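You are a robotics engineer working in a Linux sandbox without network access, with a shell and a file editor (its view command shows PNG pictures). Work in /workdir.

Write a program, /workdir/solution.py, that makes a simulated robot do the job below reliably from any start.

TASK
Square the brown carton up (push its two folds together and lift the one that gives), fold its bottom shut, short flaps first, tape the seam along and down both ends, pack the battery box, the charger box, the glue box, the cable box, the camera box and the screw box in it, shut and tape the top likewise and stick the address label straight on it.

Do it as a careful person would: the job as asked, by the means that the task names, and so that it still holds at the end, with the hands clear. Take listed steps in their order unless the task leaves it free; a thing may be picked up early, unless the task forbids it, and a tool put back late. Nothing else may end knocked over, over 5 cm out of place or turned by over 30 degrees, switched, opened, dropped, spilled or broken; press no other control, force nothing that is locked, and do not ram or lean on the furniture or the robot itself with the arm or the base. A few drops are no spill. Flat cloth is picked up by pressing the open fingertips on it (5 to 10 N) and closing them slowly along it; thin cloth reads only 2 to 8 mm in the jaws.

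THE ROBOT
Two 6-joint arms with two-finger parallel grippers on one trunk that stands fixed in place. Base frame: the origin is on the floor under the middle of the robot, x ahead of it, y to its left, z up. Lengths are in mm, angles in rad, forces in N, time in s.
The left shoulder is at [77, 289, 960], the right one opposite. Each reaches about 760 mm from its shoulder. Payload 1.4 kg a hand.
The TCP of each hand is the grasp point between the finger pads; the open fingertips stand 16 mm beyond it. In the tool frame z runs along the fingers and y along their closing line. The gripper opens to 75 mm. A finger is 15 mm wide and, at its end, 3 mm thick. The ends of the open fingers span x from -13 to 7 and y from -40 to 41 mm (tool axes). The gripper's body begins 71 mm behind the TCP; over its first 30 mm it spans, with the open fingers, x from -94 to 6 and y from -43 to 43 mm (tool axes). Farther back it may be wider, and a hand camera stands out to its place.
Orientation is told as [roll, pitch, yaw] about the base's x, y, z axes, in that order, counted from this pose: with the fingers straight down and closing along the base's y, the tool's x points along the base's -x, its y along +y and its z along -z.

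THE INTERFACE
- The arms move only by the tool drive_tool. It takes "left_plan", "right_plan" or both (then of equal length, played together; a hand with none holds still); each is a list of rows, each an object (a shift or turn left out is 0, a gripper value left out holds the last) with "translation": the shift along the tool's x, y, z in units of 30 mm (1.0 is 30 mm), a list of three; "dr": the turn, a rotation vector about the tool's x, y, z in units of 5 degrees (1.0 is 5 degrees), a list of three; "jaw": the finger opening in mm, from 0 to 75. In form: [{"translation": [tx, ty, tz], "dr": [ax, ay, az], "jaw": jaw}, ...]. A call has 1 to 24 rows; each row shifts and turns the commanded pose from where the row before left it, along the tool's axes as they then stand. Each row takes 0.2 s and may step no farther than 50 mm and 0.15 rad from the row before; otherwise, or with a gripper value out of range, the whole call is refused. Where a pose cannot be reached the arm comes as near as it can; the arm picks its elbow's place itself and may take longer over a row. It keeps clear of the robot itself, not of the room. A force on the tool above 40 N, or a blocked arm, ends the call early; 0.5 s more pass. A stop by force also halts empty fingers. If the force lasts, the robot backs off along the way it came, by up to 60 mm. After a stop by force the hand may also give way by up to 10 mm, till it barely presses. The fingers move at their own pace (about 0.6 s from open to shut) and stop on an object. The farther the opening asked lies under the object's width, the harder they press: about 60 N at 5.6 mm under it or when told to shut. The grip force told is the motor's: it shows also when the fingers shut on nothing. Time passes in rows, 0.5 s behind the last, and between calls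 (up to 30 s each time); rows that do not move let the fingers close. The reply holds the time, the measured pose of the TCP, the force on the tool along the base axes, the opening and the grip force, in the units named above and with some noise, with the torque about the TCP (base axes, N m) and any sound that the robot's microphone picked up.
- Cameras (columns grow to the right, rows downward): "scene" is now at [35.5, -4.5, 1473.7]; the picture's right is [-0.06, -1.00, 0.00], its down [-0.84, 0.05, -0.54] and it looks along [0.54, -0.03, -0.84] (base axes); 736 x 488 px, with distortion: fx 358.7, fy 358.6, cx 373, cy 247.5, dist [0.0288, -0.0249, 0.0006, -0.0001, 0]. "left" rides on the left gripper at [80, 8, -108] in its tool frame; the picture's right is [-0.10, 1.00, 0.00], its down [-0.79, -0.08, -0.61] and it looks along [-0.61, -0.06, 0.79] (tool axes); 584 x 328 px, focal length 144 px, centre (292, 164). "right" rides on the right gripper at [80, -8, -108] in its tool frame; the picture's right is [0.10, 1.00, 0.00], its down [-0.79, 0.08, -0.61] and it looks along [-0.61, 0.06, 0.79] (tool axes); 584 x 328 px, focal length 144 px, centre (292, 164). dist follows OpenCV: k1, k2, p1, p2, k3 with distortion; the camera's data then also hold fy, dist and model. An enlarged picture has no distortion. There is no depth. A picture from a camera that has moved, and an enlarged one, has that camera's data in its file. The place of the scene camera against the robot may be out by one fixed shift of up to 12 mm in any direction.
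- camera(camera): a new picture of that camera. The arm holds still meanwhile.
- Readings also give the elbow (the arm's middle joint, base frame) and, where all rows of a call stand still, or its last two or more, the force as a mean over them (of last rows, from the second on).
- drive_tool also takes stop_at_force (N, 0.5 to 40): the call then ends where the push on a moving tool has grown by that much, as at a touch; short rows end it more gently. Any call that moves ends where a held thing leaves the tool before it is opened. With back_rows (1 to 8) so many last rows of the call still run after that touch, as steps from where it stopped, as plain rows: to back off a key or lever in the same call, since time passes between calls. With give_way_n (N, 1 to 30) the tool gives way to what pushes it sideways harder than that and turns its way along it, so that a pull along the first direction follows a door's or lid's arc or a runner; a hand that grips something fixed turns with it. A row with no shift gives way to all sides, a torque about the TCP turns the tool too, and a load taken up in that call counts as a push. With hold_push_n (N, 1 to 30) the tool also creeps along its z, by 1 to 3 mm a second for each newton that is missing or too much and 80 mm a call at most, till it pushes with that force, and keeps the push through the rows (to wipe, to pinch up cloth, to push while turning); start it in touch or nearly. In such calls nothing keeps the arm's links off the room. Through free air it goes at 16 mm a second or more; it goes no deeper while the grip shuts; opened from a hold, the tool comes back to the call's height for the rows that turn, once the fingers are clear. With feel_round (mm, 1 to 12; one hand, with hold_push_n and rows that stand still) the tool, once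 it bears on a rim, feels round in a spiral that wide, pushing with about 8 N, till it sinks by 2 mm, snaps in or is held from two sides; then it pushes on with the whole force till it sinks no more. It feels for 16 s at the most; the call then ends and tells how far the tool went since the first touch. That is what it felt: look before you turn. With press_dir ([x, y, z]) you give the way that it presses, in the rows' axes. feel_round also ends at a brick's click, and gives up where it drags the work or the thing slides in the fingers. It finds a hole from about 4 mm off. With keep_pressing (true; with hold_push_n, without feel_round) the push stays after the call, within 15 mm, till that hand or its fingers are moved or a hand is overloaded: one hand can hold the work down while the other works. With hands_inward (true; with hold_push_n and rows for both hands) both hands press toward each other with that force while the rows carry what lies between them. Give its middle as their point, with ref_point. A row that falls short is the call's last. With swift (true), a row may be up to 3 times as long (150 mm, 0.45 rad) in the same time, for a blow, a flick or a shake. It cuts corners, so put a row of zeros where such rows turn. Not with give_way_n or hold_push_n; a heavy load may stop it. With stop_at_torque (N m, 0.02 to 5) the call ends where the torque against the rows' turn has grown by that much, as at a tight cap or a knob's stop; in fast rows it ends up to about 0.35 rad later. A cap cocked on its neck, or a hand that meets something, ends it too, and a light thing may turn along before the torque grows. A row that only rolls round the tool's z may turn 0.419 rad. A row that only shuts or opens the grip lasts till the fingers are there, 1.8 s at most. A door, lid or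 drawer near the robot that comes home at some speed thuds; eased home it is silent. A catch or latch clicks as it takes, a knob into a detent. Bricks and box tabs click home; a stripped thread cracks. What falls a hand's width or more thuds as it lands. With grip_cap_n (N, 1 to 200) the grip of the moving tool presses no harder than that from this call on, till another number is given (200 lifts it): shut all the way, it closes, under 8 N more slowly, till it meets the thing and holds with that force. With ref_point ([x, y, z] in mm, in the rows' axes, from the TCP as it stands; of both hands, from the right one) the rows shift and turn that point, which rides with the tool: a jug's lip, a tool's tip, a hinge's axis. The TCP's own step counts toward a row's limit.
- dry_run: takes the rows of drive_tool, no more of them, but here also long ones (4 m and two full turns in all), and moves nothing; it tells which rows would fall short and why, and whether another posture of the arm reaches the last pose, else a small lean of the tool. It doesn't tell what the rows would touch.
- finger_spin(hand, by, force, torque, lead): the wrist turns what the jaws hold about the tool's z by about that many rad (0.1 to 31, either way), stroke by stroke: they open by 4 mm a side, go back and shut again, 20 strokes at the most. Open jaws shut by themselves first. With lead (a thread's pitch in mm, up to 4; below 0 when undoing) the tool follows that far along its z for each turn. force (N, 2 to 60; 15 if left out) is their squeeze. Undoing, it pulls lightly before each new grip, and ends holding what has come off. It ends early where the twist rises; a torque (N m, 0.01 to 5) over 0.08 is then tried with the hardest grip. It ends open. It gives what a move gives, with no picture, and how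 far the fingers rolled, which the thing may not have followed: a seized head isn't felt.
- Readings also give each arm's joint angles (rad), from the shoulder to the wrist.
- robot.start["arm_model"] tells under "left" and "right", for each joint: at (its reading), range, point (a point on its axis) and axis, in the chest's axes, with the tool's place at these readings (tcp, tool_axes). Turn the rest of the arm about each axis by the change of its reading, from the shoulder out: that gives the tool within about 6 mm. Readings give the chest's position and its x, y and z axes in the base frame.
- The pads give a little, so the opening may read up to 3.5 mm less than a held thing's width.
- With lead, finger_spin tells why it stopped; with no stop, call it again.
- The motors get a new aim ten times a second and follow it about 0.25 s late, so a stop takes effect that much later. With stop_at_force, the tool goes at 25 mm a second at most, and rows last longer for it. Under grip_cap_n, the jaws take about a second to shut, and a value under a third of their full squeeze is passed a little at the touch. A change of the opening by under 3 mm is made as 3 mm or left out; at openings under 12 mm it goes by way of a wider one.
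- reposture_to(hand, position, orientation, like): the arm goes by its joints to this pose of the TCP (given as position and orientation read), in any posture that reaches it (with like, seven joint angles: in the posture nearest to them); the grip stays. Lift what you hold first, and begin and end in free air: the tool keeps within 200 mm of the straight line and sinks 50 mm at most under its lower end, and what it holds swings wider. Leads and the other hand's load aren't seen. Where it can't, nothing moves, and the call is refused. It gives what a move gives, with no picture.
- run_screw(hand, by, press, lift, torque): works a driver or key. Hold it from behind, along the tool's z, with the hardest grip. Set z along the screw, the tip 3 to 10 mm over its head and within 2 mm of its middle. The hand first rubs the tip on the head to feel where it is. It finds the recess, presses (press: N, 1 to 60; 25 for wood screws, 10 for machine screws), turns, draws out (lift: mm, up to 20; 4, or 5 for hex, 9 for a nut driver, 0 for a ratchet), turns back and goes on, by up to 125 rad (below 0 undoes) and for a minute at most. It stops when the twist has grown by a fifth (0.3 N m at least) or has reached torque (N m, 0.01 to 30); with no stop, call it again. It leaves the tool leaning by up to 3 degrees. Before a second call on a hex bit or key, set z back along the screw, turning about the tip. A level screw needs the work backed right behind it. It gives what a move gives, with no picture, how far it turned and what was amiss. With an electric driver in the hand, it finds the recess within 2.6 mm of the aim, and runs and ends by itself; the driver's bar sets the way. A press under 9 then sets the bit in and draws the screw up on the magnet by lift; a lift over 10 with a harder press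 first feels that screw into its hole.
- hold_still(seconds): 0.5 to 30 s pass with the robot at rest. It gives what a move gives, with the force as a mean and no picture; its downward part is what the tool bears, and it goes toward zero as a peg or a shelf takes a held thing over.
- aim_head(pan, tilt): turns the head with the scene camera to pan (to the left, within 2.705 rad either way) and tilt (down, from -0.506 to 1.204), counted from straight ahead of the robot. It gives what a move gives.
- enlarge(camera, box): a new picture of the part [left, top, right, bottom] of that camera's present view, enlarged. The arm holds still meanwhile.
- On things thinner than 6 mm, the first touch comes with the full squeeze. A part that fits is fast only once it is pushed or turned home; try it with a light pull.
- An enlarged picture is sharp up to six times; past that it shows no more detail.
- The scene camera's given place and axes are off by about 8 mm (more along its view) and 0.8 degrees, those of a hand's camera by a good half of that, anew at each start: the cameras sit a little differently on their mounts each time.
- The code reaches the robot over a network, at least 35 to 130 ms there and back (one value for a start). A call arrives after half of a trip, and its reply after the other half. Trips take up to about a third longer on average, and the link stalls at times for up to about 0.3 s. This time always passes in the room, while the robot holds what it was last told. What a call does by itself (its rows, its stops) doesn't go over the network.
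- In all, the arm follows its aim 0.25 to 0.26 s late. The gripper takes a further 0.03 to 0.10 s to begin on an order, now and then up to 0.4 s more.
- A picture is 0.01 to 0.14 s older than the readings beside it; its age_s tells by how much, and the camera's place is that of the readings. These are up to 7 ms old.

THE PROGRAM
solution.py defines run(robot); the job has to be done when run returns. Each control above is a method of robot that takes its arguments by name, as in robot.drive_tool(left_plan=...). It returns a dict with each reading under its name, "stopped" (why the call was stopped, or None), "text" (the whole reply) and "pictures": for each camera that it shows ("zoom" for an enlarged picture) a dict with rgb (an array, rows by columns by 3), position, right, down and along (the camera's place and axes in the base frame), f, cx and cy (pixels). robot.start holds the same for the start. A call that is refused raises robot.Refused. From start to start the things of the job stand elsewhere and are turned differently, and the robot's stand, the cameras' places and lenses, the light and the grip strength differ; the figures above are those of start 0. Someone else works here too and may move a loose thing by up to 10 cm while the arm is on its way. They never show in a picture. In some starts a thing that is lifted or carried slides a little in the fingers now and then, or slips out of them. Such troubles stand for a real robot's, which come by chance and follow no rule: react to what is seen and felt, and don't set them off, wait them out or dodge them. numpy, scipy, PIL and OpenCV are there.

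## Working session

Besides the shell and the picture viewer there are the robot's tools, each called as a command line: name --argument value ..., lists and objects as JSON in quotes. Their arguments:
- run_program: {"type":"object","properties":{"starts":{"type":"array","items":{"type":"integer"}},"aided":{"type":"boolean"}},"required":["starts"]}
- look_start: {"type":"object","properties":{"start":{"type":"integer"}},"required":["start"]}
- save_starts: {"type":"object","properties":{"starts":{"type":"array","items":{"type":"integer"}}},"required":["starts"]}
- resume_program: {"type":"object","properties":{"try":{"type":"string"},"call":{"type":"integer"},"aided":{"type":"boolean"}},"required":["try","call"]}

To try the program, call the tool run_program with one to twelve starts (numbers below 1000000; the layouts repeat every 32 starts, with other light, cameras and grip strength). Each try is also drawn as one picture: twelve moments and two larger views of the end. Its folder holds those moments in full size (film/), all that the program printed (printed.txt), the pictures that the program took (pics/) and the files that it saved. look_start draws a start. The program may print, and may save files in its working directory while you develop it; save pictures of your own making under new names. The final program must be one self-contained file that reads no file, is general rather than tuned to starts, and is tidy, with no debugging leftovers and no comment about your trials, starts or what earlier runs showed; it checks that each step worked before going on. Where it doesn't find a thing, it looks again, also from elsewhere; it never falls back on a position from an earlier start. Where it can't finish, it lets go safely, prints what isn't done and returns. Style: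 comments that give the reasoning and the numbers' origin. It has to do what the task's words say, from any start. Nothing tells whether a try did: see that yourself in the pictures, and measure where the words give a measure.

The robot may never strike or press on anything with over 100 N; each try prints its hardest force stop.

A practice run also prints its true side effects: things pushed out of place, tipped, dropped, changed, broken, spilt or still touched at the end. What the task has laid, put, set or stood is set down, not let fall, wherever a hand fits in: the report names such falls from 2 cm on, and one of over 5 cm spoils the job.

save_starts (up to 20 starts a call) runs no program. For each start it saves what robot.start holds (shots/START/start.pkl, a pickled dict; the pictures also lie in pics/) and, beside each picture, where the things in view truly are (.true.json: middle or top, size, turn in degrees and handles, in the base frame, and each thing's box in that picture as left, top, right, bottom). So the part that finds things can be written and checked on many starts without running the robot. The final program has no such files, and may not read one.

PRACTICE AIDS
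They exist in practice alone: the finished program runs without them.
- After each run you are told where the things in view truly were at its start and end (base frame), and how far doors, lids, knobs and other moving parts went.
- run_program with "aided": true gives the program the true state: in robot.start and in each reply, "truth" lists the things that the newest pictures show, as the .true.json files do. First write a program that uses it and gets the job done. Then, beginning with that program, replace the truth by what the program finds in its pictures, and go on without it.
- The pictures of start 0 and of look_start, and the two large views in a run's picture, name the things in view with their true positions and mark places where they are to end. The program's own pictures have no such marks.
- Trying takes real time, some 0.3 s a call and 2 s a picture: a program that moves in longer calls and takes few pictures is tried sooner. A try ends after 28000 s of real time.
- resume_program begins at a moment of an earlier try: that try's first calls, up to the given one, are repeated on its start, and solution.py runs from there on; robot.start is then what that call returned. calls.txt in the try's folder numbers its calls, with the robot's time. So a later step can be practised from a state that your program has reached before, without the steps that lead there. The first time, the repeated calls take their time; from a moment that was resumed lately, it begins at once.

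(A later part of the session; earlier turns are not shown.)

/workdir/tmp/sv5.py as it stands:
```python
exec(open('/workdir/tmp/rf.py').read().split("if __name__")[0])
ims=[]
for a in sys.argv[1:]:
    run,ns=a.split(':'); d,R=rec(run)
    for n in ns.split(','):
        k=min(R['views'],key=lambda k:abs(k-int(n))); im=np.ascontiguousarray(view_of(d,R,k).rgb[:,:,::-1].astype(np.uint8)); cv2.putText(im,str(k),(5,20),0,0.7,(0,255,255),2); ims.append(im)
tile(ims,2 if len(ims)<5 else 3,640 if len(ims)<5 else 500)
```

View /workdir/tmp/t.png

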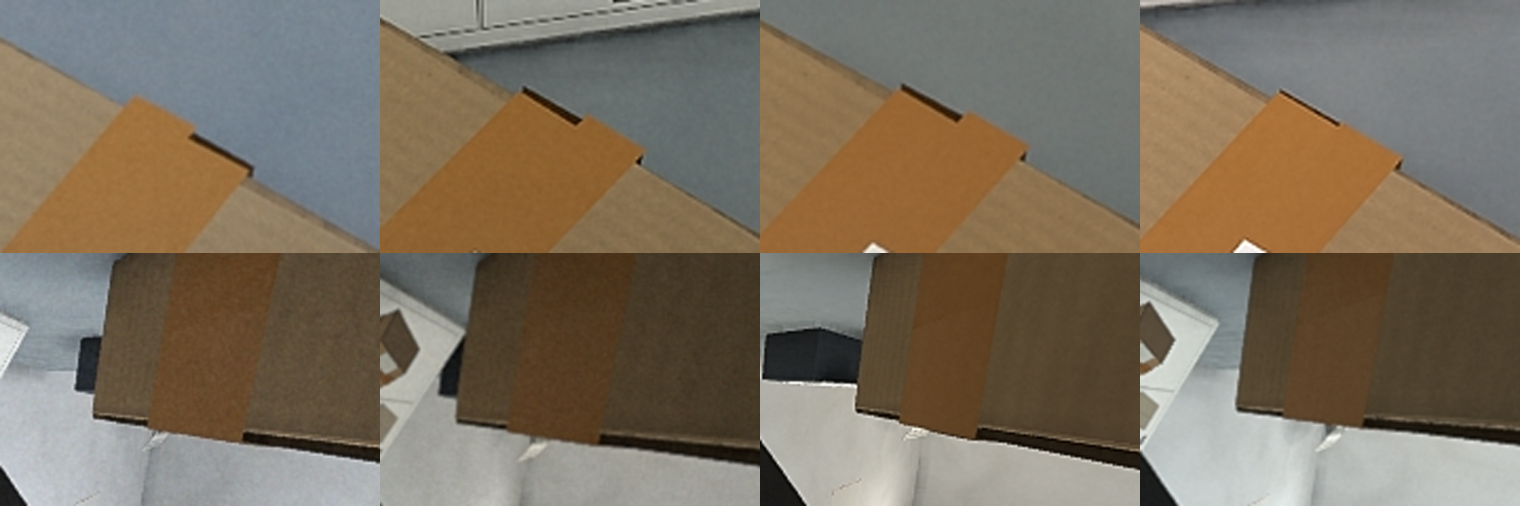

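run_program --starts '[1093,1094,1095,1096,1097,1098,1099,1101,1102,1103,1104,1105]'

```text
start 1093: the program ran to its end; ended at 1459 s after 793 calls; force stops 0; side effects: none; picture: runs/132_start1093/film.png
truly, at the start (base frame, mm): brown carton middle [440.0, -255.0, 742.0], turned -90.0 degrees; battery box middle [345.0, -55.0, 749.0], turned 165.0 degrees; brown carton inside top [395.0, -255.0, 828.0], turned -90.0 degrees; charger box middle [329.0, 20.0, 757.0], turned -3.0 degrees; glue box middle [391.0, 116.0, 753.0], turned 82.0 degrees; cable box middle [518.0, -70.0, 752.0], turned -33.0 degrees; camera box middle [508.0, 45.0, 751.0], turned -125.0 degrees; screw box middle [291.0, 178.0, 750.0], turned -126.0 degrees; address label middle [615.0, 0.0, 815.0], turned -90.0 degrees; brown carton left bottom flap middle [350.0, -220.0, 749.0], turned to 0.0 degrees (shut 90.0, open 0.0); brown carton front bottom flap middle [346.0, -255.0, 742.0], turned to 0.0 degrees (shut 90.0, open 0.0); brown carton left wall middle [440.0, -220.0, 749.0], turned to 2.0 degrees (shut 90.0, open 0.0); brown carton back bottom flap middle [346.0, -425.0, 752.0], turned to 0.0 degrees (shut 90.0, open 0.0); brown carton left top flap middle [530.0, -220.0, 749.0], turned to 0.0 degrees (shut 90.0, open 0.0); brown carton back wall middle [440.0, -425.0, 752.0], turned to 178.0 degrees (shut 90.0, open 0.0); brown carton front top flap middle [534.0, -255.0, 742.0], turned to 0.0 degrees (shut 90.0, open 0.0)
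truly, at the end (base frame, mm): brown carton middle [453.0, -99.0, 792.0], turned -44.0 degrees; address label middle [369.0, -204.0, 845.0], turned -133.0 degrees; brown carton back wall middle [329.0, -220.0, 792.0], turned to 88.0 degrees (shut 90.0, open 0.0); red tape gun middle [431.0, -721.0, 769.0], turned 4.0 degrees; brown carton back top flap middle [359.0, -189.0, 843.0], turned to 90.1 degrees (shut 90.0, open 0.0)
truly, parts that move: brown carton left bottom flap turns from 90 (shut) to 0 (open) degrees: 0 at the start, -1.7 to 151.7 on the way, 89.7 at the end; brown carton front bottom flap turns from 90 (shut) to 0 (open) degrees: 0 at the start, -0.1 to 90.4 on the way, 90 at the end; brown carton left wall turns from 90 (shut) to 0 (open) degrees: 2 at the start, 2 to 93 on the way, 92 at the end; brown carton back bottom flap turns from 90 (shut) to 0 (open) degrees: 0 at the start, 0 to 90.3 on the way, 90 at the end; brown carton left top flap turns from 90 (shut) to 0 (open) degrees: 0 at the start, 0 to 149.9 on the way, 90 at the end; brown carton back wall turns from 90 (shut) to 0 (open) degrees: 178 at the start, 45 to 178 on the way, 88 at the end; brown carton front top flap turns from 90 (shut) to 0 (open) degrees: 0 at the start, -1.5 to 90.3 on the way, 90.2 at the end; brown carton back top flap turns from 90 (shut) to 0 (open) degrees: 0 at the start, 0 to 90.3 on the way, 90.1 at the end
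The parcel is packed, taped and labelled.

start 1094: the program ran to its end; ended at 1408 s after 787 calls; force stops 0; side effects: none; picture: runs/132_start1094/film.png
truly, at the start (base frame, mm): battery box middle [377.0, 176.0, 749.0], turned -175.0 degrees; brown carton inside top [395.0, -55.0, 828.0], turned -90.0 degrees; charger box middle [277.0, 219.0, 757.0], turned 88.0 degrees; glue box middle [316.0, 311.0, 753.0], turned 32.0 degrees; cable box middle [499.0, 123.0, 752.0], turned 109.0 degrees; camera box middle [470.0, 236.0, 751.0], turned 79.0 degrees; screw box middle [525.0, 360.0, 750.0], turned -80.0 degrees; address label middle [615.0, 200.0, 815.0], turned -90.0 degrees; brown carton front bottom flap middle [346.0, -55.0, 742.0], turned to 0.0 degrees (shut 90.0, open 0.0); brown carton left bottom flap middle [350.0, -20.0, 749.0], turned to 0.0 degrees (shut 90.0, open 0.0); brown carton back bottom flap middle [346.0, -225.0, 752.0], turned to 0.0 degrees (shut 90.0, open 0.0); brown carton left wall middle [440.0, -20.0, 749.0], turned to 2.0 degrees (shut 90.0, open 0.0); brown carton back wall middle [440.0, -225.0, 752.0], turned to 178.0 degrees (shut 90.0, open 0.0); brown carton left top flap middle [530.0, -20.0, 749.0], turned to 0.0 degrees (shut 90.0, open 0.0); brown carton back top flap middle [534.0, -225.0, 752.0], turned to 0.0 degrees (shut 90.0, open 0.0); label feeder middle [641.0, 200.0, 777.0], turned -90.0 degrees
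truly, at the end (base frame, mm): brown carton middle [475.0, -18.0, 792.0], turned -46.0 degrees; address label middle [388.0, -114.0, 845.0], turned -136.0 degrees; red tape gun middle [443.0, -520.0, 769.0], turned -4.0 degrees
truly, parts that move: brown carton front bottom flap turns from 90 (shut) to 0 (open) degrees: 0 at the start, -0.2 to 90.5 on the way, 90 at the end; brown carton left bottom flap turns from 90 (shut) to 0 (open) degrees: 0 at the start, 0 to 160 on the way, 89.7 at the end; brown carton back bottom flap turns from 90 (shut) to 0 (open) degrees: 0 at the start, 0 to 90.6 on the way, 90 at the end; brown carton left wall turns from 90 (shut) to 0 (open) degrees: 2 at the start, 2 to 92.9 on the way, 90.7 at the end; brown carton back wall turns from 90 (shut) to 0 (open) degrees: 178 at the start, 45 to 178 on the way, 89.3 at the end; brown carton left top flap turns from 90 (shut) to 0 (open) degrees: 0 at the start, 0 to 152.6 on the way, 90.5 at the end; brown carton back top flap turns from 90 (shut) to 0 (open) degrees: 0 at the start, -0.1 to 90.4 on the way, 90.2 at the end; brown carton front top flap turns from 90 (shut) to 0 (open) degrees: 0 at the start, -1.5 to 90.3 on the way, 90.3 at the end
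stick the label on: the label has stayed on its feeder
stick the label on: the label has stayed on its feeder
The parcel is packed, taped and labelled.

start 1095: the program ran to its end; ended at 1335 s after 750 calls; force stops 0; side effects: none; picture: runs/132_start1095/film.png
truly, at the start (base frame, mm): battery box middle [548.0, 250.0, 749.0], turned 145.0 degrees; brown carton inside top [426.0, -73.0, 828.0], turned -88.0 degrees; charger box middle [555.0, 368.0, 757.0], turned 29.0 degrees; glue box middle [422.0, 217.0, 753.0], turned 10.0 degrees; cable box middle [505.0, 135.0, 752.0], turned 14.0 degrees; camera box middle [673.0, 345.0, 751.0], turned 42.0 degrees; screw box middle [409.0, 397.0, 750.0], turned 130.0 degrees; address label middle [756.0, 188.0, 815.0], turned -84.0 degrees; brown carton left bottom flap middle [379.0, -39.0, 749.0], turned to 0.0 degrees (shut 90.0, open 0.0); brown carton front bottom flap middle [376.0, -74.0, 742.0], turned to 0.0 degrees (shut 90.0, open 0.0); brown carton left wall middle [469.0, -36.0, 749.0], turned to 2.0 degrees (shut 90.0, open 0.0); brown carton back bottom flap middle [383.0, -244.0, 752.0], turned to 0.0 degrees (shut 90.0, open 0.0); brown carton back wall middle [476.0, -241.0, 752.0], turned to 178.0 degrees (shut 90.0, open 0.0); brown carton left top flap middle [559.0, -32.0, 749.0], turned to 0.0 degrees (shut 90.0, open 0.0); brown carton front top flap middle [564.0, -67.0, 742.0], turned to 0.0 degrees (shut 90.0, open 0.0); brown carton back top flap middle [570.0, -237.0, 752.0], turned to 0.0 degrees (shut 90.0, open 0.0)
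truly, at the end (base frame, mm): brown carton middle [507.0, -29.0, 792.0], turned -42.0 degrees; address label middle [423.0, -134.0, 845.0], turned -132.0 degrees
truly, parts that move: brown carton left bottom flap turns from 90 (shut) to 0 (open) degrees: 0 at the start, -0.1 to 155.8 on the way, 89.8 at the end; brown carton front bottom flap turns from 90 (shut) to 0 (open) degrees: 0 at the start, -0.1 to 90.4 on the way, 90 at the end; brown carton left wall turns from 90 (shut) to 0 (open) degrees: 2 at the start, 2 to 93 on the way, 91.4 at the end; brown carton back bottom flap turns from 90 (shut) to 0 (open) degrees: 0 at the start, 0 to 90.5 on the way, 90 at the end; brown carton back wall turns from 90 (shut) to 0 (open) degrees: 178 at the start, 45 to 178 on the way, 88.6 at the end; brown carton left top flap turns from 90 (shut) to 0 (open) degrees: 0 at the start, -1 to 159.3 on the way, 94.2 at the end; brown carton front top flap turns from 90 (shut) to 0 (open) degrees: 0 at the start, -1.5 to 90.4 on the way, 90.3 at the end; brown carton back top flap turns from 90 (shut) to 0 (open) degrees: 0 at the start, 0 to 90.4 on the way, 90.3 at the end
The parcel is packed, taped and labelled.

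start 1096: the program ran to its end; ended at 1265 s after 735 calls; force stops 0; side effects: none; picture: runs/132_start1096/film.png
truly, at the start (base frame, mm): battery box middle [368.0, 43.0, 749.0], turned -103.0 degrees; brown carton inside top [452.0, -165.0, 828.0], turned -99.0 degrees; charger box middle [535.0, 92.0, 757.0], turned 8.0 degrees; glue box middle [390.0, 164.0, 753.0], turned -22.0 degrees; cable box middle [414.0, 265.0, 752.0], turned 1.0 degrees; camera box middle [561.0, 265.0, 751.0], turned 72.0 degrees; screw box middle [521.0, 7.0, 750.0], turned 42.0 degrees; address label middle [653.0, 166.0, 815.0], turned -82.0 degrees; brown carton left bottom flap middle [412.0, -123.0, 749.0], turned to 0.0 degrees (shut 90.0, open 0.0); brown carton front bottom flap middle [403.0, -158.0, 742.0], turned to 0.0 degrees (shut 90.0, open 0.0); brown carton left wall middle [501.0, -137.0, 749.0], turned to 2.0 degrees (shut 90.0, open 0.0); brown carton back bottom flap middle [377.0, -325.0, 752.0], turned to 0.0 degrees (shut 90.0, open 0.0); brown carton back wall middle [469.0, -340.0, 752.0], turned to 178.0 degrees (shut 90.0, open 0.0); brown carton left top flap middle [590.0, -151.0, 749.0], turned to 0.0 degrees (shut 90.0, open 0.0); brown carton back top flap middle [562.0, -354.0, 752.0], turned to 0.0 degrees (shut 90.0, open 0.0)
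truly, at the end (base frame, mm): brown carton middle [499.0, -25.0, 792.0], turned -45.0 degrees; address label middle [416.0, -126.0, 845.0], turned -134.0 degrees
truly, parts that move: brown carton left bottom flap turns from 90 (shut) to 0 (open) degrees: 0 at the start, -0.3 to 157.1 on the way, 89.7 at the end; brown carton front bottom flap turns from 90 (shut) to 0 (open) degrees: 0 at the start, -0.1 to 90.4 on the way, 90 at the end; brown carton left wall turns from 90 (shut) to 0 (open) degrees: 2 at the start, 2 to 93.3 on the way, 87.8 at the end; brown carton back bottom flap turns from 90 (shut) to 0 (open) degrees: 0 at the start, 0 to 90.3 on the way, 90 at the end; brown carton back wall turns from 90 (shut) to 0 (open) degrees: 178 at the start, 45 to 178 on the way, 92.2 at the end; brown carton left top flap turns from 90 (shut) to 0 (open) degrees: 0 at the start, 0 to 155.6 on the way, 92 at the end; brown carton back top flap turns from 90 (shut) to 0 (open) degrees: 0 at the start, -0.9 to 90.3 on the way, 90.1 at the end; brown carton front top flap turns from 90 (shut) to 0 (open) degrees: 0 at the start, -1.5 to 90.3 on the way, 90.2 at the end
The parcel is packed, taped and labelled.

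start 1097: the program ran to its end; ended at 1371 s after 730 calls; force stops 0; side effects: none; picture: runs/132_start1097/film.png
truly, at the start (base frame, mm): battery box middle [288.0, 334.0, 749.0], turned -87.0 degrees; brown carton inside top [345.0, -105.0, 828.0], turned -90.0 degrees; charger box middle [507.0, 279.0, 757.0], turned 3.0 degrees; glue box middle [406.0, 192.0, 753.0], turned 133.0 degrees; cable box middle [430.0, 85.0, 752.0], turned -6.0 degrees; camera box middle [228.0, 168.0, 751.0], turned -123.0 degrees; screw box middle [307.0, 113.0, 750.0], turned 71.0 degrees; address label middle [565.0, 150.0, 815.0], turned -90.0 degrees; brown carton left bottom flap middle [300.0, -70.0, 749.0], turned to 0.0 degrees (shut 90.0, open 0.0); brown carton left wall middle [390.0, -70.0, 749.0], turned to 2.0 degrees (shut 90.0, open 0.0); brown carton front bottom flap middle [296.0, -105.0, 742.0], turned to 0.0 degrees (shut 90.0, open 0.0); brown carton left top flap middle [480.0, -70.0, 749.0], turned to 0.0 degrees (shut 90.0, open 0.0); brown carton front top flap middle [484.0, -105.0, 742.0], turned to 0.0 degrees (shut 90.0, open 0.0); brown carton back bottom flap middle [296.0, -275.0, 752.0], turned to 0.0 degrees (shut 90.0, open 0.0); brown carton back wall middle [390.0, -275.0, 752.0], turned to 178.0 degrees (shut 90.0, open 0.0); brown carton back top flap middle [484.0, -275.0, 752.0], turned to 0.0 degrees (shut 90.0, open 0.0)
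truly, at the end (base frame, mm): brown carton middle [477.0, -37.0, 792.0], turned -44.0 degrees; address label middle [394.0, -134.0, 845.0], turned -133.0 degrees; red tape gun middle [392.0, -576.0, 769.0], turned 4.0 degrees
truly, parts that move: brown carton left bottom flap turns from 90 (shut) to 0 (open) degrees: 0 at the start, 0 to 159.2 on the way, 89.7 at the end; brown carton left wall turns from 90 (shut) to 0 (open) degrees: 2 at the start, 2 to 93 on the way, 90.4 at the end; brown carton front bottom flap turns from 90 (shut) to 0 (open) degrees: 0 at the start, -0.1 to 90.5 on the way, 90 at the end; brown carton left top flap turns from 90 (shut) to 0 (open) degrees: 0 at the start, 0 to 156.3 on the way, 92.4 at the end; brown carton front top flap turns from 90 (shut) to 0 (open) degrees: 0 at the start, -0.4 to 90.4 on the way, 90.3 at the end; brown carton back bottom flap turns from 90 (shut) to 0 (open) degrees: 0 at the start, 0 to 90.6 on the way, 90 at the end; brown carton back wall turns from 90 (shut) to 0 (open) degrees: 178 at the start, 45 to 178 on the way, 89.6 at the end; brown carton back top flap turns from 90 (shut) to 0 (open) degrees: 0 at the start, 0 to 90.4 on the way, 90.2 at the end
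stick the label on: the label has stayed on its feeder
The parcel is packed, taped and labelled.

start 1098: the program ran to its end; ended at 1429 s after 801 calls; force stops 0; side effects: none; picture: runs/132_start1098/film.png
truly, at the start (base frame, mm): battery box middle [378.0, -70.0, 749.0], turned -148.0 degrees; brown carton inside top [395.0, -255.0, 828.0], turned -90.0 degrees; charger box middle [348.0, 162.0, 757.0], turned -155.0 degrees; glue box middle [271.0, 159.0, 753.0], turned 82.0 degrees; cable box middle [513.0, -99.0, 752.0], turned -9.0 degrees; camera box middle [311.0, 29.0, 751.0], turned 40.0 degrees; screw box middle [433.0, 139.0, 750.0], turned -81.0 degrees; address label middle [615.0, 0.0, 815.0], turned -90.0 degrees; brown carton front bottom flap middle [346.0, -255.0, 742.0], turned to 0.0 degrees (shut 90.0, open 0.0); brown carton left bottom flap middle [350.0, -220.0, 749.0], turned to 0.0 degrees (shut 90.0, open 0.0); brown carton left wall middle [440.0, -220.0, 749.0], turned to 2.0 degrees (shut 90.0, open 0.0); brown carton back bottom flap middle [346.0, -425.0, 752.0], turned to 0.0 degrees (shut 90.0, open 0.0); brown carton back wall middle [440.0, -425.0, 752.0], turned to 178.0 degrees (shut 90.0, open 0.0); brown carton left top flap middle [530.0, -220.0, 749.0], turned to 0.0 degrees (shut 90.0, open 0.0); brown carton front top flap middle [534.0, -255.0, 742.0], turned to 0.0 degrees (shut 90.0, open 0.0); brown carton back top flap middle [534.0, -425.0, 752.0], turned to 0.0 degrees (shut 90.0, open 0.0)
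truly, at the end (base frame, mm): brown carton middle [523.0, -111.0, 792.0], turned -61.0 degrees; brown carton inside top [447.0, -153.0, 748.0], turned -61.0 degrees; address label middle [416.0, -183.0, 846.0], turned -152.0 degrees; red tape gun middle [428.0, -712.0, 769.0], turned -4.0 degrees
truly, parts that move: brown carton front bottom flap turns from 90 (shut) to 0 (open) degrees: 0 at the start, -0.1 to 90.4 on the way, 90 at the end; brown carton left bottom flap turns from 90 (shut) to 0 (open) degrees: 0 at the start, -1 to 155.7 on the way, 89.7 at the end; brown carton left wall turns from 90 (shut) to 0 (open) degrees: 2 at the start, 2 to 92.9 on the way, 88.3 at the end; brown carton back bottom flap turns from 90 (shut) to 0 (open) degrees: 0 at the start, 0 to 90.4 on the way, 90 at the end; brown carton back wall turns from 90 (shut) to 0 (open) degrees: 178 at the start, 45 to 178 on the way, 91.7 at the end; brown carton left top flap turns from 90 (shut) to 0 (open) degrees: 0 at the start, 0 to 159.1 on the way, 94 at the end; brown carton front top flap turns from 90 (shut) to 0 (open) degrees: 0 at the start, -1.4 to 90.4 on the way, 90.1 at the end; brown carton back top flap turns from 90 (shut) to 0 (open) degrees: 0 at the start, -0.1 to 90.3 on the way, 90.1 at the end
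make room: the fingers did not close on the camera
The parcel is packed, taped and labelled.

start 1099: the program ran to its end; ended at 1292 s after 716 calls; force stops 0; side effects: none; picture: runs/132_start1099/film.png
truly, at the start (base frame, mm): brown carton middle [428.0, -151.0, 742.0], turned -78.0 degrees; battery box middle [392.0, 48.0, 749.0], turned -101.0 degrees; brown carton inside top [384.0, -160.0, 828.0], turned -78.0 degrees; charger box middle [283.0, 316.0, 757.0], turned -88.0 degrees; glue box middle [531.0, 324.0, 753.0], turned -20.0 degrees; cable box middle [372.0, 372.0, 752.0], turned 79.0 degrees; camera box middle [521.0, 45.0, 751.0], turned -59.0 degrees; screw box middle [453.0, 137.0, 750.0], turned 5.0 degrees; address label middle [646.0, 154.0, 815.0], turned -108.0 degrees; brown carton left bottom flap middle [332.0, -135.0, 749.0], turned to 0.0 degrees (shut 90.0, open 0.0); brown carton left wall middle [420.0, -116.0, 749.0], turned to 2.0 degrees (shut 90.0, open 0.0); brown carton front bottom flap middle [336.0, -170.0, 742.0], turned to 0.0 degrees (shut 90.0, open 0.0); brown carton left top flap middle [508.0, -98.0, 749.0], turned to 0.0 degrees (shut 90.0, open 0.0); brown carton back bottom flap middle [371.0, -336.0, 752.0], turned to 0.0 degrees (shut 90.0, open 0.0); brown carton back wall middle [463.0, -317.0, 752.0], turned to 178.0 degrees (shut 90.0, open 0.0); brown carton back top flap middle [555.0, -297.0, 752.0], turned to 0.0 degrees (shut 90.0, open 0.0)
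truly, at the end (base frame, mm): brown carton middle [490.0, -28.0, 792.0], turned -47.0 degrees; address label middle [402.0, -123.0, 845.0], turned -137.0 degrees; red tape gun middle [441.0, -593.0, 769.0], turned 4.0 degrees
truly, parts that move: brown carton left bottom flap turns from 90 (shut) to 0 (open) degrees: 0 at the start, 0 to 153.3 on the way, 89.7 at the end; brown carton left wall turns from 90 (shut) to 0 (open) degrees: 2 at the start, 2 to 93.5 on the way, 89.1 at the end; brown carton front bottom flap turns from 90 (shut) to 0 (open) degrees: 0 at the start, -0.1 to 90.4 on the way, 90 at the end; brown carton left top flap turns from 90 (shut) to 0 (open) degrees: 0 at the start, 0 to 153.8 on the way, 90.8 at the end; brown carton back bottom flap turns from 90 (shut) to 0 (open) degrees: 0 at the start, 0 to 90.4 on the way, 90 at the end; brown carton back wall turns from 90 (shut) to 0 (open) degrees: 178 at the start, 45 to 178 on the way, 90.9 at the end; brown carton back top flap turns from 90 (shut) to 0 (open) degrees: 0 at the start, 0 to 90.3 on the way, 90.1 at the end; brown carton front top flap turns from 90 (shut) to 0 (open) degrees: 0 at the start, -1.5 to 90.3 on the way, 90.2 at the end
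The parcel is packed, taped and labelled.

start 1101: the program ran to its end; ended at 1450 s after 781 calls; force stops 0; side effects: none; picture: runs/132_start1101/film.png
truly, at the start (base frame, mm): brown carton middle [492.0, -318.0, 742.0], turned -87.0 degrees; battery box middle [324.0, -95.0, 749.0], turned 121.0 degrees; brown carton inside top [447.0, -321.0, 828.0], turned -87.0 degrees; charger box middle [303.0, 120.0, 757.0], turned 20.0 degrees; glue box middle [438.0, 194.0, 753.0], turned 56.0 degrees; cable box middle [488.0, -93.0, 752.0], turned 176.0 degrees; camera box middle [536.0, 166.0, 751.0], turned 54.0 degrees; screw box middle [537.0, 76.0, 750.0], turned -118.0 degrees; address label middle [615.0, 0.0, 815.0], turned -90.0 degrees; brown carton left bottom flap middle [400.0, -288.0, 749.0], turned to 0.0 degrees (shut 90.0, open 0.0); brown carton front bottom flap middle [398.0, -324.0, 742.0], turned to 0.0 degrees (shut 90.0, open 0.0); brown carton left wall middle [490.0, -283.0, 749.0], turned to 2.0 degrees (shut 90.0, open 0.0); brown carton back bottom flap middle [407.0, -493.0, 752.0], turned to 0.0 degrees (shut 90.0, open 0.0); brown carton left top flap middle [579.0, -278.0, 749.0], turned to 0.0 degrees (shut 90.0, open 0.0); brown carton front top flap middle [585.0, -313.0, 742.0], turned to 0.0 degrees (shut 90.0, open 0.0); brown carton back wall middle [501.0, -488.0, 752.0], turned to 178.0 degrees (shut 90.0, open 0.0)
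truly, at the end (base frame, mm): brown carton middle [434.0, -76.0, 792.0], turned -45.0 degrees; address label middle [349.0, -175.0, 845.0], turned -135.0 degrees; red tape gun middle [436.0, -718.0, 769.0], turned -4.0 degrees; brown carton back wall middle [311.0, -198.0, 792.0], turned to 89.5 degrees (shut 90.0, open 0.0); brown carton back top flap middle [341.0, -168.0, 843.0], turned to 90.2 degrees (shut 90.0, open 0.0)
truly, parts that move: brown carton left bottom flap turns from 90 (shut) to 0 (open) degrees: 0 at the start, -0.5 to 155.9 on the way, 89.7 at the end; brown carton front bottom flap turns from 90 (shut) to 0 (open) degrees: 0 at the start, -0.1 to 90.5 on the way, 90 at the end; brown carton left wall turns from 90 (shut) to 0 (open) degrees: 2 at the start, 2 to 93.1 on the way, 90.5 at the end; brown carton back bottom flap turns from 90 (shut) to 0 (open) degrees: 0 at the start, 0 to 90.5 on the way, 90 at the end; brown carton left top flap turns from 90 (shut) to 0 (open) degrees: 0 at the start, 0 to 153.6 on the way, 90.9 at the end; brown carton front top flap turns from 90 (shut) to 0 (open) degrees: 0 at the start, -1.5 to 90.4 on the way, 90.3 at the end; brown carton back wall turns from 90 (shut) to 0 (open) degrees: 178 at the start, 45 to 178 on the way, 89.5 at the end; brown carton back top flap turns from 90 (shut) to 0 (open) degrees: 0 at the start, -0.1 to 90.4 on the way, 90.2 at the end
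make room: a move was cut short (stopped in row 5 (left hand): the held thing left the tool; the commanded pose is now the measured one)
the charger has slipped out
The parcel is packed, taped and labelled.

start 1102: the program ran to its end; ended at 1445 s after 844 calls; force stops 0; side effects: none; picture: runs/132_start1102/film.png
truly, at the start (base frame, mm): battery box middle [285.0, -15.0, 749.0], turned 2.0 degrees; brown carton inside top [345.0, -205.0, 828.0], turned -90.0 degrees; charger box middle [240.0, 65.0, 757.0], turned -93.0 degrees; glue box middle [343.0, 63.0, 753.0], turned 13.0 degrees; cable box middle [415.0, -15.0, 752.0], turned -2.0 degrees; camera box middle [421.0, 141.0, 751.0], turned 111.0 degrees; screw box middle [286.0, 201.0, 750.0], turned 6.0 degrees; address label middle [565.0, 50.0, 815.0], turned -90.0 degrees; brown carton left bottom flap middle [300.0, -170.0, 749.0], turned to 0.0 degrees (shut 90.0, open 0.0); brown carton front bottom flap middle [296.0, -205.0, 742.0], turned to 0.0 degrees (shut 90.0, open 0.0); brown carton left wall middle [390.0, -170.0, 749.0], turned to 2.0 degrees (shut 90.0, open 0.0); brown carton back bottom flap middle [296.0, -375.0, 752.0], turned to 0.0 degrees (shut 90.0, open 0.0); brown carton back wall middle [390.0, -375.0, 752.0], turned to 178.0 degrees (shut 90.0, open 0.0); brown carton left top flap middle [480.0, -170.0, 749.0], turned to 0.0 degrees (shut 90.0, open 0.0); brown carton front top flap middle [484.0, -205.0, 742.0], turned to 0.0 degrees (shut 90.0, open 0.0); brown carton back top flap middle [484.0, -375.0, 752.0], turned to 0.0 degrees (shut 90.0, open 0.0)
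truly, at the end (base frame, mm): brown carton middle [438.0, -2.0, 792.0], turned -88.0 degrees; battery box middle [350.0, -2.0, 757.0], turned -89.0 degrees; brown carton inside top [351.0, -5.0, 749.0], turned -88.0 degrees; charger box middle [329.0, 300.0, 771.0], turned -87.0 degrees; glue box middle [374.0, 259.0, 753.0], turned 6.0 degrees; cable box middle [423.0, 178.0, 752.0], turned 0.0 degrees; camera box middle [260.0, 326.0, 751.0], turned 91.0 degrees; screw box middle [286.0, 208.0, 750.0], turned -45.0 degrees; address label middle [565.0, 50.0, 815.0], turned -90.0 degrees; red tape gun middle [394.0, -666.0, 769.0], turned -5.0 degrees
truly, parts that move: brown carton left bottom flap turns from 90 (shut) to 0 (open) degrees: 0 at the start, -1.3 to 158.4 on the way, 89.7 at the end; brown carton front bottom flap turns from 90 (shut) to 0 (open) degrees: 0 at the start, -0.1 to 90.3 on the way, 89.8 at the end; brown carton left wall turns from 90 (shut) to 0 (open) degrees: 2 at the start, 2 to 93 on the way, 91.9 at the end; brown carton back bottom flap turns from 90 (shut) to 0 (open) degrees: 0 at the start, 0 to 90.4 on the way, 89.4 at the end; brown carton back wall turns from 90 (shut) to 0 (open) degrees: 178 at the start, 45 to 178 on the way, 88.1 at the end; brown carton left top flap turns from 90 (shut) to 0 (open) degrees: 0 at the start, 0 to 0 on the way, 0 at the end; brown carton front top flap turns from 90 (shut) to 0 (open) degrees: 0 at the start, 0 to 1.2 on the way, 1.2 at the end; brown carton back top flap turns from 90 (shut) to 0 (open) degrees: 0 at the start, 0 to 1.1 on the way, 0.8 at the end
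make room: a move was cut short (row 11 (row 11: the arm would meet the robot's body; short by 3.0 mm and 0.035 rad))
stand it upright: the carton does not tip over
stand it upright: the carton does not tip over
pack the charger box: a move was cut short (stopped in row 5 (left hand): the held thing left the tool; the commanded pose is now the measured one)
the charger has slipped out
pack the charger box: a move was cut short (stopped in row 5 (left hand): the held thing left the tool; the commanded pose is now the measured one)
the charger has slipped out
pack the charger box: the charger is not in sight
pack the charger box: the charger is not in sight
pack the charger box: the charger is not in sight
pack the charger box: the charger is not in sight
Not done: pack the charger box; pack the glue box; pack the cable box; pack the camera box; pack the screw box; fold the top flaps; tape the top; stick the label on

start 1103: the program ran to its end; ended at 1153 s after 663 calls; force stops 0; side effects: charger box was let fall 4 cm into its place; picture: runs/132_start1103/film.png
truly, at the start (base frame, mm): brown carton middle [495.0, -231.0, 742.0], turned -76.0 degrees; battery box middle [428.0, 159.0, 749.0], turned 4.0 degrees; brown carton inside top [452.0, -242.0, 828.0], turned -76.0 degrees; charger box middle [525.0, 56.0, 757.0], turned 91.0 degrees; glue box middle [490.0, 362.0, 753.0], turned -143.0 degrees; cable box middle [618.0, 113.0, 752.0], turned -106.0 degrees; camera box middle [493.0, 264.0, 751.0], turned -168.0 degrees; screw box middle [611.0, -43.0, 750.0], turned -157.0 degrees; address label middle [596.0, 263.0, 815.0], turned -95.0 degrees; brown carton left bottom flap middle [399.0, -219.0, 749.0], turned to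 0.0 degrees (shut 90.0, open 0.0); brown carton front bottom flap middle [404.0, -254.0, 742.0], turned to 0.0 degrees (shut 90.0, open 0.0); brown carton left wall middle [486.0, -197.0, 749.0], turned to 2.0 degrees (shut 90.0, open 0.0); brown carton left top flap middle [573.0, -175.0, 749.0], turned to 0.0 degrees (shut 90.0, open 0.0); brown carton back bottom flap middle [446.0, -419.0, 752.0], turned to 0.0 degrees (shut 90.0, open 0.0); brown carton back wall middle [537.0, -396.0, 752.0], turned to 178.0 degrees (shut 90.0, open 0.0)
truly, at the end (base frame, mm): brown carton middle [493.0, -27.0, 792.0], turned -91.0 degrees; battery box middle [403.0, -32.0, 756.0], turned -92.0 degrees; brown carton inside top [407.0, -25.0, 748.0], turned -91.0 degrees; charger box middle [434.0, 345.0, 780.0], turned 133.0 degrees; glue box middle [497.0, 357.0, 753.0], turned -134.0 degrees; cable box middle [387.0, 193.0, 752.0], turned 180.0 degrees; camera box middle [363.0, 338.0, 751.0], turned 95.0 degrees; screw box middle [443.0, 428.0, 750.0], turned -95.0 degrees; address label middle [596.0, 263.0, 815.0], turned -95.0 degrees
truly, parts that move: brown carton left bottom flap turns from 90 (shut) to 0 (open) degrees: 0 at the start, -1.7 to 156.5 on the way, 89.9 at the end; brown carton front bottom flap turns from 90 (shut) to 0 (open) degrees: 0 at the start, -0.1 to 90.4 on the way, 90.2 at the end; brown carton left wall turns from 90 (shut) to 0 (open) degrees: 2 at the start, 2 to 93.5 on the way, 87.7 at the end; brown carton left top flap turns from 90 (shut) to 0 (open) degrees: 0 at the start, 0 to 1.4 on the way, 0.3 at the end; brown carton back bottom flap turns from 90 (shut) to 0 (open) degrees: 0 at the start, 0 to 90.5 on the way, 90.1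 at the end; brown carton back wall turns from 90 (shut) to 0 (open) degrees: 178 at the start, 45 to 178 on the way, 92.3 at the end; brown carton front top flap turns from 90 (shut) to 0 (open) degrees: 0 at the start, -1.9 to 0.3 on the way, 0.3 at the end; brown carton back top flap turns from 90 (shut) to 0 (open) degrees: 0 at the start, 0 to 1.4 on the way, 1 at the end
square the carton up: the right hand cannot reach [ 451. -548.  783.]
pack the charger box: a move was cut short (stopped in row 8 (left hand): the held thing left the tool; the commanded pose is now the measured one)
the charger has slipped out
pack the charger box: the charger is not in sight
pack the charger box: the charger is not in sight
pack the charger box: the charger is not in sight
pack the charger box: the charger is not in sight
pack the charger box: the charger is not in sight
Not done: pack the charger box; pack the glue box; pack the cable box; pack the camera box; pack the screw box; fold the top flaps; tape the top; stick the label on

start 1104: the program ran to its end; ended at 1311 s after 752 calls; force stops 0; side effects: none; picture: runs/132_start1104/film.png
truly, at the start (base frame, mm): brown carton middle [473.0, -89.0, 742.0], turned -79.0 degrees; battery box middle [499.0, 137.0, 749.0], turned -145.0 degrees; brown carton inside top [429.0, -97.0, 828.0], turned -79.0 degrees; charger box middle [501.0, 250.0, 757.0], turned -119.0 degrees; glue box middle [520.0, 388.0, 753.0], turned -87.0 degrees; cable box middle [605.0, 243.0, 752.0], turned -1.0 degrees; camera box middle [602.0, 406.0, 751.0], turned -20.0 degrees; screw box middle [403.0, 315.0, 750.0], turned -59.0 degrees; address label middle [754.0, 228.0, 815.0], turned -60.0 degrees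; brown carton left bottom flap middle [377.0, -72.0, 749.0], turned to 0.0 degrees (shut 90.0, open 0.0); brown carton front bottom flap middle [380.0, -107.0, 742.0], turned to 0.0 degrees (shut 90.0, open 0.0); brown carton left wall middle [466.0, -54.0, 749.0], turned to 2.0 degrees (shut 90.0, open 0.0); brown carton back bottom flap middle [414.0, -274.0, 752.0], turned to 0.0 degrees (shut 90.0, open 0.0); brown carton left top flap middle [554.0, -37.0, 749.0], turned to 0.0 degrees (shut 90.0, open 0.0); brown carton back wall middle [506.0, -255.0, 752.0], turned to 178.0 degrees (shut 90.0, open 0.0); brown carton back top flap middle [598.0, -237.0, 752.0], turned to 0.0 degrees (shut 90.0, open 0.0)
truly, at the end (base frame, mm): brown carton middle [511.0, -10.0, 792.0], turned -43.0 degrees; address label middle [428.0, -110.0, 845.0], turned -133.0 degrees
truly, parts that move: brown carton left bottom flap turns from 90 (shut) to 0 (open) degrees: 0 at the start, -0.2 to 159.2 on the way, 89.7 at the end; brown carton front bottom flap turns from 90 (shut) to 0 (open) degrees: 0 at the start, -0.8 to 90.3 on the way, 90 at the end; brown carton left wall turns from 90 (shut) to 0 (open) degrees: 2 at the start, 2 to 93 on the way, 91.9 at the end; brown carton back bottom flap turns from 90 (shut) to 0 (open) degrees: 0 at the start, -0.8 to 90.3 on the way, 90 at the end; brown carton left top flap turns from 90 (shut) to 0 (open) degrees: 0 at the start, 0 to 154.7 on the way, 91.3 at the end; brown carton back wall turns from 90 (shut) to 0 (open) degrees: 178 at the start, 45 to 178 on the way, 88.1 at the end; brown carton back top flap turns from 90 (shut) to 0 (open) degrees: 0 at the start, -0.3 to 90.4 on the way, 90.2 at the end; brown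 carton front top flap turns from 90 (shut) to 0 (open) degrees: 0 at the start, -1.5 to 90.4 on the way, 90.3 at the end
The parcel is packed, taped and labelled.

start 1105: the program ran to its end; ended at 1343 s after 790 calls; force stops 0; side effects: none; picture: runs/132_start1105/film.png
truly, at the start (base frame, mm): battery box middle [440.0, 125.0, 749.0], turned -5.0 degrees; brown carton inside top [478.0, -110.0, 828.0], turned -105.0 degrees; charger box middle [372.0, 358.0, 757.0], turned 110.0 degrees; glue box middle [646.0, 340.0, 753.0], turned 147.0 degrees; cable box middle [500.0, 373.0, 752.0], turned -43.0 degrees; camera box middle [488.0, 252.0, 751.0], turned -101.0 degrees; screw box middle [588.0, 140.0, 750.0], turned -66.0 degrees; address label middle [699.0, 166.0, 815.0], turned -111.0 degrees; brown carton front bottom flap middle [431.0, -97.0, 742.0], turned to 0.0 degrees (shut 90.0, open 0.0); brown carton left bottom flap middle [444.0, -64.0, 749.0], turned to 0.0 degrees (shut 90.0, open 0.0); brown carton back bottom flap middle [386.0, -261.0, 752.0], turned to 0.0 degrees (shut 90.0, open 0.0); brown carton right bottom flap middle [380.0, -296.0, 745.0], turned to -0.0 degrees (shut 90.0, open 0.0); brown carton left wall middle [531.0, -88.0, 749.0], turned to 2.0 degrees (shut 90.0, open 0.0); brown carton back wall middle [476.0, -286.0, 752.0], turned to 178.0 degrees (shut 90.0, open 0.0); brown carton left top flap middle [617.0, -112.0, 749.0], turned to 0.0 degrees (shut 90.0, open 0.0)
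truly, at the end (base frame, mm): brown carton middle [509.0, -20.0, 792.0], turned -44.0 degrees; address label middle [699.0, 166.0, 815.0], turned -111.0 degrees
truly, parts that move: brown carton front bottom flap turns from 90 (shut) to 0 (open) degrees: 0 at the start, -0.1 to 90.5 on the way, 90 at the end; brown carton left bottom flap turns from 90 (shut) to 0 (open) degrees: 0 at the start, 0 to 158.4 on the way, 89.7 at the end; brown carton back bottom flap turns from 90 (shut) to 0 (open) degrees: 0 at the start, 0 to 90.4 on the way, 90 at the end; brown carton right bottom flap turns from 90 (shut) to 0 (open) degrees: -0 at the start, -0 to 150.8 on the way, 89.7 at the end; brown carton left wall turns from 90 (shut) to 0 (open) degrees: 2 at the start, 2 to 92.9 on the way, 88.7 at the end; brown carton back wall turns from 90 (shut) to 0 (open) degrees: 178 at the start, 45 to 178 on the way, 91.3 at the end; brown carton left top flap turns from 90 (shut) to 0 (open) degrees: 0 at the start, -0.7 to 156.3 on the way, 92.5 at the end; brown carton front top flap turns from 90 (shut) to 0 (open) degrees: 0 at the start, -1.5 to 90.3 on the way, 90.3 at the end
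stick the label on: the label has stayed on its feeder
stick the label on: the label has stayed on its feeder
stick the label on: the label has stayed on its feeder
stick the label on: the label has stayed on its feeder
stick the label on: the label has stayed on its feeder
stick the label on: the label has stayed on its feeder
Not done: stick the label on
```

```bash
cd /workdir; grep -c "stayed on its feeder" runs/1[123]*/printed.txt | grep -v ":0"; cat tmp/labstat.py | head -30; grep -n '===== stick' -A45 runs/132_start1105/log.txt | cut -c1-130 | grep -v "r:\[" | head -42; grep -n "def label_pose" -A12 src/poses.py; grep -n "def label_grasp" -A22 src/plan.py
```

```text
runs/121_start1036/printed.txt:1
runs/123_start1058/printed.txt:3
runs/131_start1086/printed.txt:1
runs/132_start1094/printed.txt:2
runs/132_start1097/printed.txt:1
runs/132_start1105/printed.txt:6
import glob,re,numpy as np
rows=[]
for d in sorted(glob.glob('/workdir/runs/1[012]*')):
    try: L=open(d+'/log.txt').read().split('\n')
    except: continue
    for i,l in enumerate(L):
        if '> take_label' in l:
            seg=[]
            for x in L[i+1:]:
                if '> take_label' in x or '=====' in x: break
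                seg.append(x)
            fits=[k for k,x in enumerate(seg) if 'FIT label' in x]
            g=[k for k,x in enumerate(seg) if re.search(r' m1 l:.* w0 $',x) and len(fits)>1 and k>fits[1]]
            if not g: continue
            st=np.array(re.findall(r'\[([^\]]*)\]',seg[fits[1]])[2].split(),float); s0=np.array(re.findall(r'\[([^\]]*)\]',seg[fits[0]])[2].split(),float)
            p=np.array(re.findall(r'l:\[([^\]]*)\]',seg[g[0]])[0].split(),float); a=np.radians(st[2]); dd=p[:2]-st[:2]
            depth=57+dd@[np.cos(a),np.sin(a)]; ok=not any('stayed' in x for x in seg)
            rows.append((ok,round(depth),round(p[2]-st[3]),round(st[3]-815),round((st[:2]-s0[:2])@[np.cos(a),np.sin(a)]),d.split('/')[-1]))
print('fail',[r[1:] for r in rows if not r[0]])
ok=np.array([r[1:5] for r in rows if r[0]]); print(len(ok),'depth',np.percentile(ok[:,0],[0,10,50,90,100]),'dz',np.percentile(ok[:,1],[0,10,50,90,100]),'h',np.percentile(ok[:,2],[0,10,50,90,100]),'shift',np.percentile(ok[:,3],[0,10,50,90,100]))
print(sorted(map(tuple,ok.tolist()))[:12])
797:[654 1136] ===== stick the label on
798-[654 1136] > stick_label
799-[654 1136]  > take_label
800-[655 1136]   FIT carton 0.85 [655] [448.4 -82.1  46.6  89.3  90.   90.   90.   90.   90.   90.   90.   90.    3. ] | true 
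801-[656 1136]   FIT label 1.00 [656] [696.6 167.4 -20.1 815. ] | true None
802-[657 1142]   m24 l:[616 259 835] lag[ -9 -59  10] P[0 0 0] w24 
803-[658 1143]   m2 l:[605 199 846] lag[ 2  1 -1] P[0 0 0] w24 
804-[659 1143]   FIT label 0.94 [659] [694.2 168.7 -20.1 811.1] | true None
805-[660 1145]   m4 l:[622 196 813] lag[ 2 -1 -2] P[0 0 0] w24 
806-[661 1146]   m1 l:[624 195 812] lag[-1 -1 -1] P[0 0 0] w24 
807-[662 1147]   m5 l:[651 183 810] lag[1 1 1] P[0 0 0] w24 
808-[663 1148]   m1 l:[652 183 810] lag[0 1 1] P[0 0 0] w24 
809-[664 1149]   m4 l:[650 186 819] lag[ 2 -1  2] P[0 0 0] w24 
810-[665 1150]   m1 l:[649 185 818] lag[ 3 -1  3] P[0 0 0] w0 
811-[666 1156]   m24 l:[564 219 950] lag[-6  0 12] P[0 0 0] w0 
812-[667 1156]   m2 l:[559 219 962] lag[-1 -1 -1] P[0 0 0] w0 
813-[668 1156]   FIT label 1.00 [668] [695.1 171.  -20.1 812.5] | true None
814-[668 1156]   EXC take_label Failed('the label has stayed on its feeder')
815-[668 1156]  EXC stick_label Failed('the label has stayed on its feeder')
816-[668 1156] > back_off
818-[670 1159]  m5 l:[ 525  231 1005] lag[2 0 0] P[0 0 0] w0 
820-[671 1160] > stick_label
821-[671 1160]  > take_label
822-[672 1166]   m24 l:[185 557 970] lag[-34 -15  14] P[0 0 0] w0 
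823-[673 1166]   m2 l:[150 543 988] lag[ 1  0 -4] P[0 0 0] w0 
824-[674 1166]   FIT carton 0.86 [674] [448.4 -82.   46.6  89.3  90.   90.   90.   90.   90.   90.   90.   90.    3. ] | true 
825-[675 1166]   FIT label 1.00 [675] [696.6 167.3 -20.1 815. ] | true None
826-[676 1172]   m24 l:[619 292 831] lag[-11 -92  14] P[0 0 0] w24 
827-[677 1173]   m3 l:[606 198 846] lag[ 1  2 -1] P[0 0 0] w24 
828-[678 1173]   FIT label 0.92 [678] [693.7 167.6 -20.2 811.9] | true None
829-[679 1175]   m4 l:[622 195 815] lag[ 1 -2 -3] P[0 0 0] w24 
830-[680 1176]   m1 l:[623 194 811] lag[ 0 -1  1] P[0 0 0] w24 
831-[681 1177]   m5 l:[651 183 811] lag[1 0 1] P[0 0 0] w24 
832-[682 1178]   m4 l:[648 182 819] lag[4 1 3] P[0 0 0] w24 
833-[683 1179]   m1 l:[648 182 819] lag[4 1 3] P[0 0 0] w0 
834-[684 1185]   m24 l:[563 217 950] lag[-5  1 12] P[0 0 0] w0 
835-[685 1186]   m2 l:[558 219 962] lag[ 0 -1  1] P[0 0 0] w0 
836-[686 1186]   FIT label 1.00 [686] [694.6 171.1 -20.3 812.1] | true None
837-[686 1186]   EXC take_label Failed('the label has stayed on its feeder')
838-[686 1186]  EXC stick_label Failed('the label has stayed on its feeder')
839-[686 1186] > back_off
841-[688 1188]  m5 l:[ 525  230 1006] lag[ 1  0 -2] P[0 0 0] w0 
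156:def label_pose(place, along, height, roll, skew, lean=55):
157-    """One left finger over the label and one under it, pitched about its short side; skew brings the arm in from the left."""
158-    return tip_at(local(place, along, 0, height), turn(Z, place[2]) @ turn(Y, 90 - lean) @ leaning(skew, 90, 0, roll))
159-
160-
161-def label_spot(place):
162-    """On the near long flap, long side along the seam, as the board shows it."""
163-    return vec(*local(place, -42, 0, 0)[:2], place[2] - 90)
164-
165-
166-def dab_pose(spot, along, across, above=0.0):
167-    """The right fingertip on the label."""
168-    return tip_at(local(spot, along, across, TOP[3] + above), leaning(spot[2], -25, 25))
143:    def label_grasp(self, place):
144-        """The roll, skew and lean with which the left hand gets at the label past the shut carton, and their rating.
145-        Steep fingers bend the label against its feeder, and may squeeze it out."""
146-        label, carton = self.scene.world["label"], (*on_table(place, MIDDLE[3]), vec(HALF_WIDE, HALF_LONG, HALF_HIGH) + CARD)
147-        return best_of([(roll, skew, lean) for lean in (78, 70, 60) for skew in (0, -18, -35, 18) for roll in (90, -90)], lambda grasp: min(
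148-            0.45 if grasp[2] < 70 else 1, *(self.scene.room("left", label_pose(label, along, LABEL_HEIGHT, *grasp), [carton], jaw=26) for along in (-95, LABEL_GRIP)),
149-            *(self.scene.room("left", label_pose(label_spot(place), along, TOP[3] + up, *grasp[:2]), []) for along, up in ((-11, 110), (-85, 11)))))
150-
151-    def labelling_needs(self, place):
152-        def poses():
153-            yield "right", dab_pose(label_spot(place), -42, 22), (0, 0, -4), EMPTY
154-            yield "right", dab_pose(label_spot(place), 42, 22, 40), (0, 0, 0), EMPTY
155-            yield from self.poking(moving_way(self.taping, place, 3))
156-        return footprint(place, (-92, 92), (-126, 126)), min(self.support(place, 65), self.label_grasp(place)[1]), poses()
157-
158-    def drag_route(self, start):
159-        """Where the flat carton is dragged to: straight to the squaring place, or by way of one other."""
160-        end, blocks = self.squaring, self.fixtures + STAND
161-        if distance(start, end) < 1:
162-            return []
163-        least = min(10, *(gap(flat_footprint(place), blocks) for place in (start, end)))
164-
165-        def swept(stops):
```

```bash
cd /workdir && sed -i "s#runs/1\[012\]\*#runs/1[0123]*#" tmp/labstat.py && python3 -W ignore tmp/labstat.py | cut -c1-1200; python3 -W ignore tmp/sv5.py 132_start1105:656,659,668,678 132_start1094:$(grep -A12 '> take_label' runs/132_start1094/log.txt | grep 'FIT label' | head -2 | sed 's/.*\] *FIT label [0-9.]* \[\([0-9]*\)\].*/\1/' | tr '\n' ',' | sed 's/,$//')
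```

```text
fail [(5, 4, -6, -2, '121_start1036'), (11, 2, -6, -3, '123_start1058'), (11, 4, -7, -3, '123_start1058'), (6, -6, -6, -3, '123_start1058'), (9, 10, -4, -3, '131_start1086'), (9, 11, -4, -2, '132_start1094'), (10, 9, -4, -3, '132_start1094'), (12, 11, -3, -3, '132_start1097'), (9, 7, -4, -3, '132_start1105'), (9, 7, -3, -3, '132_start1105'), (8, 7, -3, -2, '132_start1105'), (9, 8, -3, -3, '132_start1105'), (12, 10, -2, -3, '132_start1105'), (10, 10, -3, -2, '132_start1105')]
96 depth [ 6.  9. 12. 13. 15.] dz [ 0.  6.  9. 12. 16.] h [-8. -5. -3. -1.  1.] shift [-6.  -3.5 -2.  -1.   1. ]
[(6, 0, -3, -2), (6, 8, -4, -2), (7, 5, -5, -2), (7, 6, -1, -5), (8, 8, -4, -4), (8, 8, -2, -1), (9, 9, -1, -4), (9, 9, -1, -2), (9, 10, -2, 0), (9, 10, -1, -2), (9, 11, -2, -2), (9, 12, 0, -6)]
```

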